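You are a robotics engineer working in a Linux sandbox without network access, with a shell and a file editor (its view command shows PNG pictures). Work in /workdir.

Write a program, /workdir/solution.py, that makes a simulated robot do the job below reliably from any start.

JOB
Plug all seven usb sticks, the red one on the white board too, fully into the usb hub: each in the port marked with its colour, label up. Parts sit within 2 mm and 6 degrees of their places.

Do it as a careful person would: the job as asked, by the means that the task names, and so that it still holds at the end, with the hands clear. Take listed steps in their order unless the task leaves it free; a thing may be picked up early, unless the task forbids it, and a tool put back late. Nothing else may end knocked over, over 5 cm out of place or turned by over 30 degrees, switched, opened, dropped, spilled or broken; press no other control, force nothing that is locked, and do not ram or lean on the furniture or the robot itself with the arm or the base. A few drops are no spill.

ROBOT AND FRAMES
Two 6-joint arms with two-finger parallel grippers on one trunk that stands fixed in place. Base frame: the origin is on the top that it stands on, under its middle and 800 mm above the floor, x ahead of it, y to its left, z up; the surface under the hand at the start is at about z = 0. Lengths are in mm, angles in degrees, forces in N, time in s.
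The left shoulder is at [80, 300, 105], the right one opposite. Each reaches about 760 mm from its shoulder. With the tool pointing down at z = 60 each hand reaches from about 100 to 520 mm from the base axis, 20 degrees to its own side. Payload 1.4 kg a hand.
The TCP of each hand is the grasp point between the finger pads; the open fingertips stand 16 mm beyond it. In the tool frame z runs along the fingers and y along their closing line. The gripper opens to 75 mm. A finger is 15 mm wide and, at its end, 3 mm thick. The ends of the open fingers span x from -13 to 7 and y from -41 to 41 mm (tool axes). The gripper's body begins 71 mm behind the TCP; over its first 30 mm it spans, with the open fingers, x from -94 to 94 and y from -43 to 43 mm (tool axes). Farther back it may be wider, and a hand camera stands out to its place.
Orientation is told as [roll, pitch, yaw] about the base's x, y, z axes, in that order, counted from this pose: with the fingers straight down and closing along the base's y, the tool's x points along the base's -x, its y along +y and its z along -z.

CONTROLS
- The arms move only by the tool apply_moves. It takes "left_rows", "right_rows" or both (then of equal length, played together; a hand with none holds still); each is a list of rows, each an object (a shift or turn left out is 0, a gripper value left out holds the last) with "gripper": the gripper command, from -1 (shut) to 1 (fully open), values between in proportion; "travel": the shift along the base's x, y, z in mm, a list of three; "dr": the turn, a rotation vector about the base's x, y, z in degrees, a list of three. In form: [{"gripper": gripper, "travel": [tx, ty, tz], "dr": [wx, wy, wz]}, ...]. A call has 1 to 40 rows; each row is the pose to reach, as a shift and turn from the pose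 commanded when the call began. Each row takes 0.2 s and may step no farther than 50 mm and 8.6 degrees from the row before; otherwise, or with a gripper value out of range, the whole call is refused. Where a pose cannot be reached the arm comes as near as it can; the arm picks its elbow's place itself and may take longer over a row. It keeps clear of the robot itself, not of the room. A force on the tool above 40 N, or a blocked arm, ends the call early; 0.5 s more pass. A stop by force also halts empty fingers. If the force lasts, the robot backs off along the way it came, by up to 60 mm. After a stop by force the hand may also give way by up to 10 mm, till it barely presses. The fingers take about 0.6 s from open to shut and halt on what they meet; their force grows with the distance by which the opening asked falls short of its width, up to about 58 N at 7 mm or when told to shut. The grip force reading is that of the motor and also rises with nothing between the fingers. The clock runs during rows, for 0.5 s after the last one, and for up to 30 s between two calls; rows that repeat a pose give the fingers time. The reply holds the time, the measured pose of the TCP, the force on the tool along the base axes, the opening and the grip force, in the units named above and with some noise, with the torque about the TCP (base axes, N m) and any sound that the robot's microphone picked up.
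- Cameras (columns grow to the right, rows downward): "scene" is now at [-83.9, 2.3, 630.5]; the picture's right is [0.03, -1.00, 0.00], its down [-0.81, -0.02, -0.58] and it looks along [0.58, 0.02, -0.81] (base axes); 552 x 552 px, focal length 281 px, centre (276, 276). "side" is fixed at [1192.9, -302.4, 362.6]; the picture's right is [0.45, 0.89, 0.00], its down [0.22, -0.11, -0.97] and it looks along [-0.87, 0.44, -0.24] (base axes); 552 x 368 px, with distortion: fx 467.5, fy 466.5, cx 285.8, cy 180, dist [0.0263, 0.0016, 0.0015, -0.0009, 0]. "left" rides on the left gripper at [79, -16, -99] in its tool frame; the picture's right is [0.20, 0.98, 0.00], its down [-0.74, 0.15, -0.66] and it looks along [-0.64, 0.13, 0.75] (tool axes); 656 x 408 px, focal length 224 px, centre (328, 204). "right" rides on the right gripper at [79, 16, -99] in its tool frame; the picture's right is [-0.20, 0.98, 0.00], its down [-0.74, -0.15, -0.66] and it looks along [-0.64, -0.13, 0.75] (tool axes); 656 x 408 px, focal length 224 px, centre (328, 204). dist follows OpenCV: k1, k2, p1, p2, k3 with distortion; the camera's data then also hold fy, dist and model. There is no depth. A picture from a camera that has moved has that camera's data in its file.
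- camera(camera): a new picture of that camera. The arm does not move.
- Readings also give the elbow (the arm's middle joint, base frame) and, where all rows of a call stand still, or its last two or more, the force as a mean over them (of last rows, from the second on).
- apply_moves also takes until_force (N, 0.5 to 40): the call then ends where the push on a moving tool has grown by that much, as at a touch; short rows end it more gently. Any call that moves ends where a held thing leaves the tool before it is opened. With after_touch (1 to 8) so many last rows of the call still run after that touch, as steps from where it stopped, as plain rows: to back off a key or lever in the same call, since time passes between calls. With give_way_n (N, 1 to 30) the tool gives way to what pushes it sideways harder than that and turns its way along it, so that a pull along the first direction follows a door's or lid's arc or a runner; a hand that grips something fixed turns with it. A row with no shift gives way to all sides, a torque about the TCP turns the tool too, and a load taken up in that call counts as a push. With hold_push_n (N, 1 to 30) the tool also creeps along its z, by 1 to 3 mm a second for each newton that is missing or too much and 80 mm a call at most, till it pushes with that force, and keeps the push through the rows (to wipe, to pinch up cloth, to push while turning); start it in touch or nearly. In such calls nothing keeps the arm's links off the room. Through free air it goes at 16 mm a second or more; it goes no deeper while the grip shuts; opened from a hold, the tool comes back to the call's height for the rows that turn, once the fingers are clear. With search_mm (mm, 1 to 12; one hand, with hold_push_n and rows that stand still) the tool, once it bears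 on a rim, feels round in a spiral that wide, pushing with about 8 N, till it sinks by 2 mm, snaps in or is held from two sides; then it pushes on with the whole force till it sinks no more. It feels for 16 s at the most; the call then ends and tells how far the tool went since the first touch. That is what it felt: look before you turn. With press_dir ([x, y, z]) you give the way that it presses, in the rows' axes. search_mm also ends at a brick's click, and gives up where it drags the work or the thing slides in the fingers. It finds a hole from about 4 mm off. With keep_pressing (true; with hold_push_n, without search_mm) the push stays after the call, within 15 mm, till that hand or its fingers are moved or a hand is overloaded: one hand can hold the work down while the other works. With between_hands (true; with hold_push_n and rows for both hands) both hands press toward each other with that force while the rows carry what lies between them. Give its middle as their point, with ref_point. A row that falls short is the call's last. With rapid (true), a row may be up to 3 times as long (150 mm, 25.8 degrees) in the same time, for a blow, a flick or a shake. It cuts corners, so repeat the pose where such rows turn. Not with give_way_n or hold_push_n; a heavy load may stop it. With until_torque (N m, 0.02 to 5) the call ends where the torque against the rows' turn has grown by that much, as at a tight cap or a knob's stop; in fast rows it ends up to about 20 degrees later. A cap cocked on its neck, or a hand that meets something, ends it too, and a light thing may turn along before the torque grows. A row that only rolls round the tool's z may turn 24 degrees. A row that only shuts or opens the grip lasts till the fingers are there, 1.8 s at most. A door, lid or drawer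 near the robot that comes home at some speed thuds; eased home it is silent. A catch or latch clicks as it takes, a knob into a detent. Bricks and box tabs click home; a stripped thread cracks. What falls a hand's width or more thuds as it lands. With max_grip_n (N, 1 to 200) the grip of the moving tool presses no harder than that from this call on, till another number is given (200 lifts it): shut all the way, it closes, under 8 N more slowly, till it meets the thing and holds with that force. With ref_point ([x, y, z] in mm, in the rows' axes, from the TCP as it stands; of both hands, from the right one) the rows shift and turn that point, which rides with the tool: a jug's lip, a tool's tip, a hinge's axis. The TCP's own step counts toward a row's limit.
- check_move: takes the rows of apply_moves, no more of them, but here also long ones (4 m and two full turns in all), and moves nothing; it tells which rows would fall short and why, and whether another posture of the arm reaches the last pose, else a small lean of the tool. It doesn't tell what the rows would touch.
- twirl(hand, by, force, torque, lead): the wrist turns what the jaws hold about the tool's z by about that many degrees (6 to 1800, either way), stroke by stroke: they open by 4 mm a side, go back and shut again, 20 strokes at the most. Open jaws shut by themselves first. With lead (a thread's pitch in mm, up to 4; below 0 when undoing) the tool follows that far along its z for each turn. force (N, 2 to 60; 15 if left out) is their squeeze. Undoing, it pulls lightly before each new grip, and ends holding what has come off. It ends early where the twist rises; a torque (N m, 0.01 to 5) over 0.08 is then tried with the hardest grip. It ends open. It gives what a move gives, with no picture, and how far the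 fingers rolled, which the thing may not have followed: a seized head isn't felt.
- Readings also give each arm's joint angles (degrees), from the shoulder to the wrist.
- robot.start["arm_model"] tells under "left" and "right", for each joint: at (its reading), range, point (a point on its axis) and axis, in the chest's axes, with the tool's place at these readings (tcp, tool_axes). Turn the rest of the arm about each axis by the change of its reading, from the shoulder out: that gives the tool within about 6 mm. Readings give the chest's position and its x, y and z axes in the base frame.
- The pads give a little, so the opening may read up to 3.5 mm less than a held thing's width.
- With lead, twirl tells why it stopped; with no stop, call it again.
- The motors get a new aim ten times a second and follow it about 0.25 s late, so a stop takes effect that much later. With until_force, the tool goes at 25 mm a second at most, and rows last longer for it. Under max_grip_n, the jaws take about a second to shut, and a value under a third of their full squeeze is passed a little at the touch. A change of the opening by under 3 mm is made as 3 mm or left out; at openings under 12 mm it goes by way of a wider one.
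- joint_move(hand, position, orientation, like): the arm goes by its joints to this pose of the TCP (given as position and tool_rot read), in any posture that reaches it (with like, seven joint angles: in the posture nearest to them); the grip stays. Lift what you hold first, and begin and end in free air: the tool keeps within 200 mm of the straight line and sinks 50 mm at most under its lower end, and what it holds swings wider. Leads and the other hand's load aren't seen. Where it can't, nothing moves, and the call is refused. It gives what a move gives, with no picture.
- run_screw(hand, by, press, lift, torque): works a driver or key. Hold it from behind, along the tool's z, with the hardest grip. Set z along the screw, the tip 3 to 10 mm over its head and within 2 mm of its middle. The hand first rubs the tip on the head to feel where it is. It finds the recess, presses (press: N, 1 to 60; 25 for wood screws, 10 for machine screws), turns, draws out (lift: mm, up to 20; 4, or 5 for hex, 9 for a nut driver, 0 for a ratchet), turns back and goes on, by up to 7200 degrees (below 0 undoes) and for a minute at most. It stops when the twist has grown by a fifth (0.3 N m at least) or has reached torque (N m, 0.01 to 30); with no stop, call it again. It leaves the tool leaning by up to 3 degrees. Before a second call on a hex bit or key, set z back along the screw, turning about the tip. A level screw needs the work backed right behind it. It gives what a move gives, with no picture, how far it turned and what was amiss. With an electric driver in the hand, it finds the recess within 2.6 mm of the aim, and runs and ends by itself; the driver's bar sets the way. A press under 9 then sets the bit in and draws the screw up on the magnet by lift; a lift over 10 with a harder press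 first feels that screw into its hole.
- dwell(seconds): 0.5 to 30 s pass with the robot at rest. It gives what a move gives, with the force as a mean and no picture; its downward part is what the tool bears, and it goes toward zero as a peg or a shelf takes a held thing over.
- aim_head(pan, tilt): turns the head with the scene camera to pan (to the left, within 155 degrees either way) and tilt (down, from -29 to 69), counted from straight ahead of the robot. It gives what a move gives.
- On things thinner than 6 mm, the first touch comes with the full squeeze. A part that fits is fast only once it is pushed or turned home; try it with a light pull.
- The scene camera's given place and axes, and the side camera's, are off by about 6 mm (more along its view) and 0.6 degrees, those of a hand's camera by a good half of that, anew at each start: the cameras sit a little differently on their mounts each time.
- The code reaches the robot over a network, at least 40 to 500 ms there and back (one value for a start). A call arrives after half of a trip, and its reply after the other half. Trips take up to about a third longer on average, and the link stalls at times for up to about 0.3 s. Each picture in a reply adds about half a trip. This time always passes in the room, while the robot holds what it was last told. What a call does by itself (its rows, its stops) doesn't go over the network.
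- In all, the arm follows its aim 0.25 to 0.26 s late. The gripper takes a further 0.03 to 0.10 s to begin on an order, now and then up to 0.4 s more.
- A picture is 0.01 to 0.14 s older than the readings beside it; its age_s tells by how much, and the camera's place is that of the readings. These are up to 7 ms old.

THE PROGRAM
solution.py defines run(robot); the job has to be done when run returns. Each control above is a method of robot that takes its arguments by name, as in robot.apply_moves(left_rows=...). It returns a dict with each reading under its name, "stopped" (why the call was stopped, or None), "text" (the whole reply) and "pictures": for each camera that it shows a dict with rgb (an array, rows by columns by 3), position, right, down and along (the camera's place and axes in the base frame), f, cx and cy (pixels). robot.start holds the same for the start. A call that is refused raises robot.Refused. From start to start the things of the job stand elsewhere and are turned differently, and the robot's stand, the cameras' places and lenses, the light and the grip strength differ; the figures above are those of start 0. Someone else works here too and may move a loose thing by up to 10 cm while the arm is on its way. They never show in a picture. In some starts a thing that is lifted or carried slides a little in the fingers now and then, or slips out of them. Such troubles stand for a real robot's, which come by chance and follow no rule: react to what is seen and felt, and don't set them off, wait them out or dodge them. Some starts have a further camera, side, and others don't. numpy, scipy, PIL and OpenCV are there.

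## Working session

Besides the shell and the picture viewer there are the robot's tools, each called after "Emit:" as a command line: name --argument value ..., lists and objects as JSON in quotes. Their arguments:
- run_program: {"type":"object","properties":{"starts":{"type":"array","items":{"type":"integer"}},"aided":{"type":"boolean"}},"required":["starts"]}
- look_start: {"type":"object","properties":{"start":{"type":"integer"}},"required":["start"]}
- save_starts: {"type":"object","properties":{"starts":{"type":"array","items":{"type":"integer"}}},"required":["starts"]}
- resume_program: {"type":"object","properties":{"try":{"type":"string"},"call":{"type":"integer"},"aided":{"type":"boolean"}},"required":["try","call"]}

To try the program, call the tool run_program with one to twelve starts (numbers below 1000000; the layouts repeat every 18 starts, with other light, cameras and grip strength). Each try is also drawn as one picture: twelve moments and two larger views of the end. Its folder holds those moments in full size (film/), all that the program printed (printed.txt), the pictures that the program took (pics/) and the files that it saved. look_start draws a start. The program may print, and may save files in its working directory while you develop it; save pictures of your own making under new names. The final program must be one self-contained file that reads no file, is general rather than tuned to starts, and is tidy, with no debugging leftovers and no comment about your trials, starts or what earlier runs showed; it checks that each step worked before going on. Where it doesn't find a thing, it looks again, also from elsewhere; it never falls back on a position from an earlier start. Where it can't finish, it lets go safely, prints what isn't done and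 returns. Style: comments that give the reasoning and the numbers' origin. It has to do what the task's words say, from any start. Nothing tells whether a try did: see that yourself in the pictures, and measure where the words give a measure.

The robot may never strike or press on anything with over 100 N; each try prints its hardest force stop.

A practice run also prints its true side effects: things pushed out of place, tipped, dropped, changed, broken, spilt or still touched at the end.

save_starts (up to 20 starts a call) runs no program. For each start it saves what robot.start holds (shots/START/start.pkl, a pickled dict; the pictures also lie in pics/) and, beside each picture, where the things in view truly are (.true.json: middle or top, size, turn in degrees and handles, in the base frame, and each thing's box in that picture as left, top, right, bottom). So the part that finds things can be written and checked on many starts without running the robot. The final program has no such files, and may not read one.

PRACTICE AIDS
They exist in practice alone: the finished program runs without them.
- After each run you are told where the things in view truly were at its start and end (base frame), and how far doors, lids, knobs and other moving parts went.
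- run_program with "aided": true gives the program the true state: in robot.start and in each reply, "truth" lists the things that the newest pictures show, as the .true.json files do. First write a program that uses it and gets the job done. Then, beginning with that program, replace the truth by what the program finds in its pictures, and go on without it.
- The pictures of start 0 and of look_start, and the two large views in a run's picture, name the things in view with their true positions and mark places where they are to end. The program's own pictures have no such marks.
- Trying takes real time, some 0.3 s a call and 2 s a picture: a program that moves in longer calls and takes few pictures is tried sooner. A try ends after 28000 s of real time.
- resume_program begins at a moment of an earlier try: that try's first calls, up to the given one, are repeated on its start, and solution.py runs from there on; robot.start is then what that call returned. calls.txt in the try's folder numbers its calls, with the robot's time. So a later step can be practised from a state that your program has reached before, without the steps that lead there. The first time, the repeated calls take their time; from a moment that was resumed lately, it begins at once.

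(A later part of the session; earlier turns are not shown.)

View /tmp/m.png

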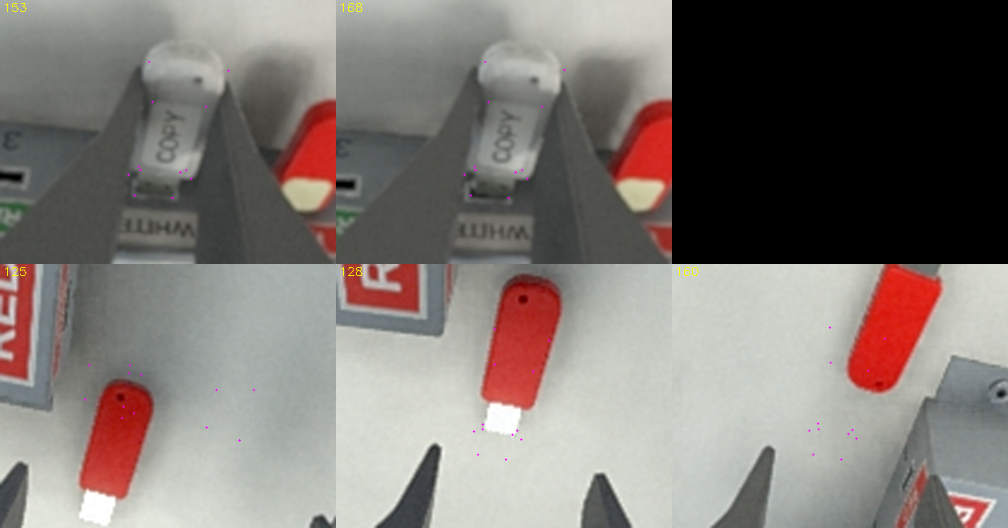

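```bash
cd /workdir; ls dev; wc -l dev/p[0-9].py dev/rec.py
```

```text
e20.py
e21.py
e23.py
ed.py
geo.py
h.py
hub0.py
hub1.py
kin0.py
lib.py
mk.sh
mont.py
n.sh
old
ov.py
p0.py
p1.py
p2.py
p3.py
p4.py
p5.py
p6.py
rec.py
t_stickgeo.py
t_stickgeo2.py
v1
v2
v3
   41 dev/p0.py
  154 dev/p1.py
  308 dev/p2.py
  234 dev/p3.py
  380 dev/p4.py
  225 dev/p5.py
  493 dev/p6.py
   38 dev/rec.py
 1873 total
```

```bash
cd /workdir; cat dev/p0.py dev/p1.py dev/p4.py
```

```text
"""Plugs seven usb sticks into the ports of their colour."""
import contextlib
import copy
import itertools
import re

import cv2
import numpy as np
from scipy.optimize import least_squares, linear_sum_assignment
from scipy.spatial.transform import Rotation
from scipy.special import ndtr

COLOURS = ("red", "white", "green", "orange", "black", "yellow", "blue")
# Print colours as sRGB, read off the labels and scaled so that white is 1.
TINT = {"red": (0.88, 0.12, 0.12), "white": (1.0, 1.0, 1.0), "green": (0.13, 0.58, 0.22),
        "orange": (0.98, 0.47, 0.11), "black": (0.15, 0.15, 0.16), "yellow": (0.98, 0.77, 0.12),
        "blue": (0.13, 0.29, 0.77)}

# Hub frame: on the table under the middle port, x into the hub, z up. All sizes come from
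# a bundle adjustment of hand camera pictures.
PORT_PITCH = 46.0
PORT_Z = 23.0
HUB_SIZE = (51.0, 320.0, 46.0)

# Stick frame: middle of the body's front face, x toward the plug, z toward the label.
BODY_LENGTH = 43.5
BODY_HALF_WIDTH = 9.35
BODY_HALF_HEIGHT = 4.0
PLUG_LENGTH = 13.5
PLUG_HALF_WIDTH = 5.95
PLUG_HALF_HEIGHT = 1.9
LABEL_X = -17.4
STICK_MIDDLE = (PLUG_LENGTH - BODY_LENGTH) / 2

# One finger in the tool frame as (x, distance outward from its pad, z), measured in the hands'
# own pictures. It is a thin blade that widens toward -x like a wedge.
TIP = np.array([2.0, 0.0, 14.3])
BLADE = np.array([(7, 0, 14.3), (7, 2.3, 14.3), (-3.5, 0, 14.3), (-3.5, 2.4, 14.3),
                  (6, 0, -12), (6, 8.2, -12), (-28.5, 0, -12), (-28.5, 3, -12)])
SHANK = np.array([*BLADE[4:], (10, 23, -55), (10, 23, -78), (10, 0, -78), (-50, 0, -38), (-50, 12, -50),
                  (-75, 0, -78)])
# ---------------------------------------------------------------------------- geometry

FINGERS_DOWN = np.diag([-1.0, 1.0, -1.0])


def frame(position=(0, 0, 0), roll=0.0, pitch=0.0, yaw=0.0):
    T = np.eye(4)
    T[:3, :3] = Rotation.from_euler("xyz", (roll, pitch, yaw), degrees=True).as_matrix()
    T[:3, 3] = position
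    return T


def tool_frame(position, roll=0.0, pitch=0.0, yaw=0.0):
    T = frame(position, roll, pitch, yaw)
    T[:3, :3] = T[:3, :3] @ FINGERS_DOWN
    return T


def inv(T):
    out = np.eye(4)
    out[:3, :3] = T[:3, :3].T
    out[:3, 3] = -T[:3, :3].T @ T[:3, 3]
    return out


def carry(T, points):
    return np.asarray(points, float) @ T[:3, :3].T + T[:3, 3]


def nudge(x):
    """The frame for a shift (mm) and a rotation vector (degrees)."""
    T = np.eye(4)
    T[:3, :3] = cv2.Rodrigues(np.radians(np.asarray(x[3:6], float)))[0]
    T[:3, 3] = x[:3]
    return T


def turn_of(R):
    return Rotation.from_matrix(R[:3, :3]).as_rotvec(degrees=True)


def offset(T):
    """The inverse of nudge."""
    return np.r_[T[:3, 3], turn_of(T)]


def gap(goal, now):
    """Shift and turn along the base axes that lead from one pose to another."""
    return np.r_[goal[:3, 3] - now[:3, 3], turn_of(goal[:3, :3] @ now[:3, :3].T)]


def moved(T, step):
    """The inverse of gap."""
    out = nudge(np.r_[0, 0, 0, step[3:]]) @ T
    out[:3, 3] = T[:3, 3] + step[:3]
    return out


def heading(T):
    return float(np.degrees(np.arctan2(T[1, 0], T[0, 0])))


def wrap(angle):
    return (angle + 180.0) % 360.0 - 180.0


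def raised(T, dz):
    return frame((0, 0, dz)) @ T


def back(T, distance):
    """A tool pose, drawn back along the fingers."""
    return T @ frame((0, 0, -distance))


def fingers(shape, opening):
    """The corners of a finger part for both fingers, in the tool frame."""
    half = shape + (0, opening / 2, 0)
    return half, half * (1, -1, 1)


def carry_each(T, points):
    """carry for a stack of frames."""
    return points @ T[..., :3, :3].swapaxes(-1, -2) + T[..., None, :3, 3]


class Chain:
    """An arm's joints, from the model that the robot gives at the start. All methods take stacks."""

    def __init__(self, model, chest):
        self.used = [i for i, axis in enumerate(model["axis"]) if np.any(axis)]
        self.at = np.array(model["at"])[self.used]
        self.low, self.high = np.array(model["range"], float)[self.used].T
        # The elbow is straight at a reading of 14 degrees; the arm is kept from snapping through.
        self.low[2] = 20
        axes = np.array(model["axis"])[self.used]
        self.axes = axes / np.linalg.norm(axes, axis=1, keepdims=True)
        self.points = np.array(model["point"])[self.used] + chest
        self.tool = frame(np.array(model["tcp"]) + chest)
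        self.tool[:3, :3] = Rotation.from_matrix(np.array(model["tool_axes"]).T).as_matrix()
        self.cross = np.array([np.cross(np.eye(3), axis) for axis in self.axes])
        self.foot = self.points[0, :2]

    def forward(self, q):
        """The tool's pose, and a point and the direction of each joint's axis."""
        angles = np.radians(q - self.at)[..., None, None]
        turns = np.eye(3) + np.sin(angles) * self.cross + (1 - np.cos(angles)) * (self.cross @ self.cross)
        links = np.zeros((*turns.shape[:-2], 4, 4))
        links[..., :3, :3], links[..., 3, 3] = turns, 1
        links[..., :3, 3] = self.points - (turns @ self.points[..., None])[..., 0]
        for i in range(1, 6):
            links[..., i, :, :] = links[..., i - 1, :, :] @ links[..., i, :, :]
        points, axes = ((links[..., :3, :3] @ v[..., None])[..., 0] for v in (self.points, self.axes))
        return links[..., 5, :, :] @ self.tool, points + links[..., :3, 3], axes

    def weight_torques(self, q):
        """Torques (N m) of the links' weights, with masses (kg) usual for an arm of this size."""
        _, points, axes = self.forward(q)
        torques = np.zeros(np.shape(q))
        for last, ends, mass in ((1, [1, 2], 1.5), (2, [2, 3], 1.0), (3, [4], 0.45), (5, [5], 0.9)):
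            arm = (points[..., ends, :].mean(-2, keepdims=True) - points) / 1000
            torques += 9.81 * mass * (axes[..., 1] * arm[..., 0] - axes[..., 0] * arm[..., 1]) * (np.arange(6) <= last)
        return torques

    def first_guess(self, T):
        """The starting posture, swung toward the tool pose T."""
        wrist = carry_each(T, np.array([(-44, 0, -170)]))[..., 0, :2] - self.foot
        bearing = np.degrees(np.arctan2(wrist[..., 1], wrist[..., 0]))
        yaw = np.degrees(np.arctan2(-T[..., 1, 0], -T[..., 0, 0]))
        q = np.tile(self.at, (*bearing.shape, 1))
        q[..., 0], q[..., 5] = bearing * self.axes[0, 2], wrap(yaw - bearing) * np.sign(self.axes[5, 2])
        return q

    def solve(self, T, q, bend=lambda q: 0, margin=0.0):
        """The joint angles from q on that come nearest to T, and the miss in mm or degrees.

        bend(q) is what the true angles have over q. The joints keep margin degrees from their limits.
        """
        low, high = self.low + margin, self.high - margin
        q = np.clip(np.broadcast_to(q, (*T.shape[:-2], 6)), low, high)
        for _ in range(18):
            now, points, axes = self.forward(q + bend(q))
            turn = np.degrees(np.cross(now[..., :3, :3], T[..., :3, :3], axis=-2).sum(-1) / 2)
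            miss = np.concatenate([T[..., :3, 3] - now[..., :3, 3], turn], -1)
            size = np.linalg.norm(miss, axis=-1)
            if size.max() < 0.02:
                break
            J = np.concatenate([np.radians(np.cross(axes, now[..., None, :3, 3] - points)), axes], -1)
            pull = (J @ miss[..., None])[..., 0]
            J[((q <= low) & (pull < 0)) | ((q >= high) & (pull > 0))] = 0
            damping = (0.001 + 0.01 * size)[..., None, None] * np.eye(6)
            step = np.linalg.solve(J @ J.swapaxes(-1, -2) + damping, J @ miss[..., None])[..., 0]
            q = np.clip(q + step / np.maximum(1, np.abs(step).max(-1, keepdims=True) / 25), low, high)
        return q, size


# ---------------------------------------------------------------------------- the arms

# What is unknown about an arm, as mean and spread: six joint offsets (degrees), the camera's
# shift (mm) and turn on its mount, and how far shoulder, elbow and wrist bend (degrees per N m).
ERROR_MEAN = np.r_[np.zeros(12), 0.05, 0.4, 1.2]
ERROR_SPREAD = np.r_[np.full(6, 2.5), 3.5, 3.5, 7.0, np.full(3, 0.35), 0.1, 0.2, 0.4]
# Friction leaves each joint about this many degrees short of its aim. Shaking the aims by as
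# much frees the joints; with these signs their effects at the fingertips nearly cancel.
SHAKE = np.array([0.17, 0.3, -0.3, 0.4, 0.2, 0.2])
WIGGLE = np.outer((3, -2.2, 1.6, -1.1, 0.6, 0), SHAKE)
# Degrees by which each joint yields to a N m, in its servo and its gears together.
YIELD = np.array([0.8, 0.8, 0.8, 5.9, 5.9, 5.9])
# At this height of the TCP, fingers and stick pass 20 mm over the pins that stand behind the hub.
CARRY_HEIGHT = 92.0


class Trouble(Exception):
    """A step did not work."""


def thinned(path, count):
    return path[np.linspace(0, len(path) - 1, min(len(path), count)).astype(int)]


class Hand:
    """One arm. All poses are true ones: readings are corrected by the arm's error model.

    A path is an array of joint readings to aim at, one after the other. The robot is commanded
    to each aim plus a small trim that makes up for the sag at the present place.
    """

    def __init__(self, robot, side):
        self.robot, self.side = robot, side
        self.outward = 1 if side == "left" else -1
        self.chain = Chain(robot.start["arm_model"][side], np.array(robot.start["chest position"]))
        self.errors = ERROR_MEAN.copy()
        self.read(robot.start)
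        self.start_afresh()
        self.mount = inv(self.chain.forward(self.q)[0]) @ camera_pose(robot.start["pictures"][side])
        self.held = self.partner = self.known_way = None

    def read(self, reply):
        # The pose reading is steadier than the joints' own.
        reading = tool_frame(reply[self.side + "_position"], *reply[self.side + "_tool_rot"])
        joints = np.array(reply[self.side + "_joint angles"])[self.chain.used]
        self.q = self.chain.solve(reading, joints, margin=-5)[0]
        self.opening = reply[self.side + "_grip_width"]
        self.force = np.array(reply[self.side + "_force"])  # DEV

    def start_afresh(self):
        """Counts on from where the arm is, as the robot does after a stop."""
        self.aim = self.command = self.q
        self.trim = np.zeros(6)

    def bend(self, q, errors=None):
        errors = self.errors if errors is None else errors
        return errors[:6] + self.chain.weight_torques(q) * np.r_[0, errors[12:15], errors[14], 0]

    def true_pose(self, q, errors=None):
        return self.chain.forward(q + self.bend(q, errors))[0]

    @property
    def pose(self):
        return self.true_pose(self.q)

    def camera_in_tool(self, errors=None):
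        return self.mount @ nudge((self.errors if errors is None else errors)[6:12])

    def joints_for(self, T, near=None):
        """The joint readings that bring the tool nearest to T, and the miss."""
        return self.chain.solve(T, self.chain.first_guess(T) if near is None else near, self.bend, margin=2.0)

    def at_station(self, bearing, radius, height, pitch=-5.0, turn=0.0):
        """A tool pose told from the arm's foot; bearing and turn count outward."""
        return (frame((*self.chain.foot, 0), yaw=self.outward * bearing)
                @ tool_frame((radius, 0, height), 0, pitch, self.outward * turn))

    def look(self):
        view = View(self.robot.camera(camera=self.side)["pictures"][self.side], self.pose @ self.camera_in_tool())
        tool = inv(self.camera_in_tool())
        for part in (*fingers(BLADE, self.opening), *fingers(SHANK, self.opening)):
            view.hide(tool, part, 2)
        # The gripper's body fills the picture behind the fingers' roots.
        view.hide(tool, [(x, y, -62) for x in (10, -94) for y in (-50, 50)], 3)
        return view

    def line(self, T, step=30.0, start=None):
        """The path along a straight line to T, in steps of at most step mm."""
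        start = self.aim if start is None else start
        first = self.true_pose(start)
        way = gap(T, first)
        count = int(max(np.linalg.norm(way[:3]) / step, np.linalg.norm(way[3:]) / 7)) + 1
        return self.joints_for(np.array([moved(first, way * k / count) for k in range(1, count + 1)]), start)[0]

    def swing(self, start, end):
        """The path by the joints between two postures, lifted where it would dip."""
        share = np.linspace(0, 1, int(np.abs(end - start).max() / 6) + 2)[1:, None]
        path = start + share * (end - start)
        poses = self.true_pose(path)
        heights = self.true_pose(np.array([start, end]))[:, 2, 3]
        poses[:, 2, 3] = np.maximum(poses[:, 2, 3], min(heights.max(), CARRY_HEIGHT) * 4 * (share * (1 - share))[:, 0]
                                    + heights.min() * (1 - 2 * share[:, 0]) ** 2)
        return self.joints_for(poses, path)[0]

    def ways_up(self, q):
        """Pairs of paths, up from the posture q and on to where the arm can swing round freely."""
        T = self.true_pose(q)
        # That is at middle reach and well away from the trunk, which stands 100 degrees inward.
        bearing = self.outward * self.chain.axes[0, 2] * q[0]
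        is_free = bearing > -46 and 200 < np.linalg.norm(T[:2, 3] - self.chain.foot) < 440
        free = np.r_[self.joints_for(self.at_station(max(bearing, -45), 330, CARRY_HEIGHT + 15))[0][:5], q[5]]
        # Close to its own foot the arm cannot rise so high; there it is enough to clear the hub.
        for rise in sorted({max(0.0, height - T[2, 3]) for height in (CARRY_HEIGHT, HUB_SIZE[2] + 24)}, reverse=True):
            for top in (raised(T, rise), back(T, rise / max(0.7, -T[2, 2])))[:1 + (rise > 5)]:
                up = np.vstack([q, self.line(top, start=q)])
                yield up, up[-1:] if is_free else np.vstack([up[-1], self.swing(up[-1], free)])

    def way_out(self):
        """The first of the ways up that the robot can follow from here, or else what it can of the last."""
        if self.known_way is None or self.known_way[0] is not self.aim:
            for path in map(np.vstack, self.ways_up(self.aim)):
                reached = self.reaches(path)
                if reached[1:].all():
                    break
            if not reached[1:].all(): note("   ?? no clean way out", self.side, reached * 1)  # DEV
            reached[-1] = True
            self.known_way = self.aim, path[reached]
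        return self.known_way[1]

    def route(self, T, then=()):
        """Paths over everything on the table and down to T, or None if the robot cannot follow any.

        The path then must also be in reach from there.
        """
        goal, miss = self.joints_for(T)
        if miss > 15:
            return None
        out = self.way_out()
        for up, aside in self.ways_up(goal):
            across = self.swing(out[-1], aside[-1])
            # The robot checks 40 rows at a time, so the parts in the air are thinned.
            ending = np.vstack([thinned(aside[::-1], 14), up[::-1], *then])
            reached = self.reaches(np.vstack([thinned(np.vstack([out, across]), 38 - len(ending)), ending]))[-len(ending):]
            if reached.all():
                return np.vstack([out, across, aside[::-1]]), up[::-1]
            if not reached[-1 - len(then):].all():
                break
        return None

    def rows(self, path):
        start, poses = self.chain.forward(self.command)[0], self.chain.forward(path)[0]
        steps = [gap(T, start) for T in poses]
        # A turn past 180 degrees must be told as such, not as a smaller one the other way round.
        for last, step in zip(steps, steps[1:]):
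            if np.linalg.norm(step[3:] - last[3:]) > 180:
                step[3:] *= 1 - 360 / np.linalg.norm(step[3:])
        return [{"travel": step[:3].tolist(), "dr": step[3:].tolist()} for step in steps]

    def reaches(self, path):
        """Asks the robot which rows of a path it reaches without meeting itself."""
        try:
            text = self.robot.check_move(**{self.side + "_rows": self.rows(path)})["text"]
        except self.robot.Refused:
            return np.zeros(len(path), bool)
        short = re.search(r"fall short: row ([\d, ]+)", text)
        return ~np.isin(np.arange(len(path)) + 1, [int(k) for k in short[1].split(",")] if short else [])

    def follow(self, path, opening=None, **options):
        """Plays a path, in rows that keep well within the robot's 50 mm and 8.6 degrees."""
        path, commands = np.atleast_2d(path), [self.command]
        for q in path + self.trim:
            poses = self.chain.forward(np.linspace(commands[-1], q, 5))[0]
            steps = np.array([gap(b, a) for a, b in zip(poses, poses[1:])])
            effort = (np.linalg.norm(steps.reshape(4, 2, 3), axis=2) / (45, 7.5)).max()
            commands += list(np.linspace(commands[-1], q, int(4 * effort) + 2)[1:])
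        commands = np.array(commands[1:])
        while len(commands):
            rows = self.rows(commands[:40])
            # Rotation vectors are ambiguous near half a turn, so a call ends well before that.
            count = next((k for k, row in enumerate(rows) if np.linalg.norm(row["dr"]) > 110), len(rows))
            if opening is not None:
                rows[0]["gripper"] = float(np.clip(opening / 37.5 - 1, -1, 1))
            reply = self.robot.apply_moves(**{self.side + "_rows": rows[:count]}, **options)
            self.read(reply)
            if "out of reach" in reply["text"] or "leant" in reply["text"]: note("   ??", self.side, [l[:130] for l in reply["text"].split("\n") if "out of reach" in l or "leant" in l], quiet="leant" not in reply["text"])  # DEV
            if reply["stopped"]:
                self.start_afresh()
                raise Trouble(reply["stopped"])
            if "out of reach" in reply["text"]:
                self.start_afresh()
                return
            self.command, commands = commands[count - 1], commands[count:]
        self.aim = path[-1]

    def creep(self, path):
        """Plays a path nearby without the rows that are out of reach, as such a row would end it."""
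        reached = np.concatenate([self.reaches(part + self.trim) for part in np.array_split(path, len(path) // 40 + 1)])
        if not reached.all(): note("   dropped rows", np.nonzero(~reached)[0], "of", len(path), quiet=True)  # DEV
        if reached.any():
            self.follow(path[reached])

    def travel(self, T, opening=None):
        paths = self.route(T)
        if paths is None:
            raise Trouble("there is no way for the arm")
        over, down = paths
        self.trim = np.zeros(6)
        self.follow(np.vstack([over, over[-1] + WIGGLE]), opening)
        # Up here the arm is free, so it stands where it is commanded.
        self.start_afresh()
        off = gap(self.true_pose(over[-1]), self.pose)  # DEV
        if np.abs(off).max() > 4: note("   ?? off", self.side, off.round(1), quiet=np.abs(off).max() < 12)  # DEV
        if np.abs(gap(self.true_pose(over[-1]), self.pose)).max() > 25:
            raise Trouble("the arm was held up on its way")
        if np.abs(down - self.q).max() > 1.5:
            self.follow(down)

    def glide(self, T, step):
        """Goes straight to T and works the joints through their friction there."""
        path = self.line(T, step)
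        self.creep(np.vstack([path[:-1], path[-1] + WIGGLE]))

    def settle(self, T, step=15.0, tolerance=1.2):
        """Goes to T through free air and trims what is left, up to the width of the joints' friction."""
        for _ in range(3):
            self.glide(T, step)
            self.trim = np.clip(self.trim + 0.7 * (self.aim - self.q), -0.6, 0.6)
            miss = np.linalg.norm(gap(T, self.pose)[:3])
            if miss < tolerance:
                return
        # At full stretch, friction alone can leave the hand 6 mm off.
        if miss > 9:
            raise Trouble("the hand does not get to its place")

    def lead(self, q, point, force):
        """How far the aims must lead the joints q to exert a force on a point, the tool staying as it is."""
        _, points, axes = self.chain.forward(q + self.bend(q))
        return YIELD * (axes * np.cross(point - points, force[..., None, :])).sum(-1) / 1000

    def close(self, limits):
        for limit in limits:
            self.follow(self.aim, 0, max_grip_n=limit)

    def open(self, opening):
        self.held = None
        for _ in range(3):
            # The call may be stopped as the stick leaves the fingers.
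            with contextlib.suppress(Trouble):
                self.follow(self.aim, opening)
            if self.opening > opening - 5:
                return

    def park(self):
        """Goes out to the arm's own side, clear of the other arm; tells whether it had to move."""
        T = self.at_station(20, 330, 130)
        away = np.linalg.norm(gap(T, self.pose)[:3]) > 30
        if away:
            self.travel(T)
        return away


def fit_fingers(view, T, opening):
    """The tool's pose in the camera's frame, from the fingertips' outlines; T is good to 6 mm."""
    prior = T
    for blur in (5.0, 2.5, 1.2, 0.8):
        image = cv2.GaussianBlur(view.rgb, (0, 0), np.sqrt(blur ** 2 - BLUR ** 2))
        patches = []
        for blade in fingers(BLADE, opening):
            tip = view.project(T, blade[:4]).mean(0)
            uv = np.round(tip).astype(int) + np.mgrid[-22:23, -22:15].reshape(2, -1).T

            def inside(P, uv=uv, blade=blade):
                corners = view.project(P, blade)
                corners = corners[cv2.convexHull(corners.astype(np.float32), returnPoints=False)[:, 0]]
                normals = (np.roll(corners, -1, 0) - corners)[:, ::-1] * (-1, 1)
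                normals /= np.linalg.norm(normals, axis=1, keepdims=True)
                return (uv @ normals.T - (corners * normals).sum(1)).min(1)

            near = np.abs(inside(T)) < 3 + 2.5 * blur
            a, b = ((uv - tip) / 20).T

            def draw(P, near=near, a=a, b=b, inside=inside):
                free = ndtr(-inside(P) / blur)
                return np.stack([np.ones(len(a)), free, free * a, free * b, free * a * a, free * b * b], -1)[near]

            patches.append((image[uv[near, 1], uv[near, 0]], draw))
        T = match_layers(patches, T, within((6, 6, 6, 0.01, 0.01, 0.01)), prior, 5)[0]
    return T


class HubSurvey:
    """The hub's pose and both arms' errors, fitted together to what the hand cameras see."""

    def __init__(self, hands, pose, order):
        self.hands, self.order, self.marks = hands, order, hub_marks(order)
        self.place = np.r_[pose[:2, 3], heading(pose)]
        # The scene camera's own error is about 10 mm and a degree on the table.
        self.mean = np.r_[ERROR_MEAN, ERROR_MEAN, self.place]
        self.spread = np.r_[ERROR_SPREAD, ERROR_SPREAD, 10, 10, 1.0]
        self.sightings = {hand: [] for hand in hands}
        self.fingertips = {}

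    @property
    def pose(self):
        return frame((*self.place[:2], 0), yaw=self.place[2])

    @property
    def corners(self):
        return carry(self.pose, [(x, y * HUB_SIZE[1], z) for x in (0, HUB_SIZE[0]) for y in (-0.5, 0.5)
                                 for z in (0, HUB_SIZE[2])])

    def is_under(self, S):
        x, y, _ = carry(inv(self.pose), middle_of(S))
        return -5 < x < HUB_SIZE[0] + 5 and abs(y) < HUB_SIZE[1] / 2 + 5

    def port(self, colour):
        return frame((0, port_y(colour, self.order), PORT_Z))

    def sight(self, hand, view):
        """Fits the hub in a hand's picture and learns from it."""
        guess, known = inv(view.pose) @ self.pose, len(self.sightings[hand])
        # An arm's first guess can be more than a port off, so the neighbouring places compete.
        shifts = [0] if known else np.arange(-3, 4) * 0.7 * PORT_PITCH
        fits = [fit_hub(view, guess @ frame((0, y, 0)), self.marks, 50 if known < 2 else 25) for y in shifts]
        fits = [fit_hub(view, fit[0], self.marks, 8) for fit in sorted(filter(None, fits), key=lambda f: -f[2])[:2]]
        fit = max(filter(None, fits), key=lambda f: f[2], default=None)
        note("   hub", hand.side, [f and round(f[2], 2) for f in fits], quiet=True)  # DEV
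        if fit is None or fit[2] < (0.8 if known else 1.6):
            return
        # The error model itself is good to about 0.5 mm and 0.1 degrees.
        scatter = np.linalg.inv(fit[1] + 1e-3 * np.eye(6)) + np.diag(np.repeat((0.5, 0.1), 3) ** 2)
        self.sightings[hand].append((hand.q, fit[0], np.linalg.cholesky(np.linalg.inv(scatter)).T))
        self.adjust()

    def learn_fingers(self, hand, views):
        """The fingers stay put in the pictures, so in the mean of them all they stand out alone."""
        mean = copy.copy(views[0])
        mean.rgb = np.mean([view.rgb for view in views], 0)
        self.fingertips[hand] = carry(fit_fingers(mean, inv(hand.camera_in_tool()), hand.opening), TIP)
        self.adjust()

    def adjust(self):
        def misses(x):
            hub, out = frame((*x[-3:-1], 0), yaw=x[-1]), [(x - self.mean) / self.spread]
            for hand, errors in zip(self.hands, np.split(x[:-3], 2)):
                camera = hand.camera_in_tool(errors)
                if hand in self.fingertips:
                    out.append((carry(camera, self.fingertips[hand]) - TIP) / 0.4)
                tools = hand.true_pose(np.reshape([q for q, _, _ in self.sightings[hand]], (-1, 6)), errors)
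                out += [weight @ offset(inv(tool @ camera @ T) @ hub)
                        for tool, (_, T, weight) in zip(tools, self.sightings[hand])]
            return np.concatenate(out)

        x = np.r_[self.hands[0].errors, self.hands[1].errors, self.place]
        fit = least_squares(misses, x, x_scale=self.spread, loss="soft_l1", f_scale=4, max_nfev=12, ftol=1e-3)
        (self.hands[0].errors, self.hands[1].errors), self.place = np.split(fit.x[:-3], 2), fit.x[-3:]
        self.cost = fit.cost  # DEV

    def calibrate(self, hand):
        """Looks at the hub with the wrist turned every way, which tells the joints' errors apart."""
        side, views = hand.outward, []
        for x, y, z, roll, pitch, yaw in ((-20, 0, 115, 0, -10, 0), (-20, 0, 95, 0, -25, -35), (-10, -20, 90, 0, -20, 30),
                                          (-10, 0, 95, -20, -5, 0), (-10, 0, 95, 20, -5, -10), (-25, 60, 85, 0, -20, 0),
                                          (-25, -60, 85, 0, -25, -20)):
            # The middle of the views is 210 mm inward of the arm's foot, or at the hub's end.
            y = np.clip(hand.chain.foot[1] - side * 210 - self.place[1], -130, 130) + side * y
            try:
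                hand.travel(self.pose @ tool_frame((x, y, z), side * roll, pitch, side * yaw))
            except Trouble as e:
                note("   cal skipped", hand.side, y, e)  # DEV
                continue
            views.append(hand.look())
            self.sight(hand, views[-1])
        if len(self.sightings[hand]) >= 3:
            self.learn_fingers(hand, views)
        note("cal", hand.side, len(self.sightings[hand]), hand.errors.round(1), self.place.round(1), round(self.cost), quiet=True)  # DEV
        hand.park()
        return hand in self.fingertips
```

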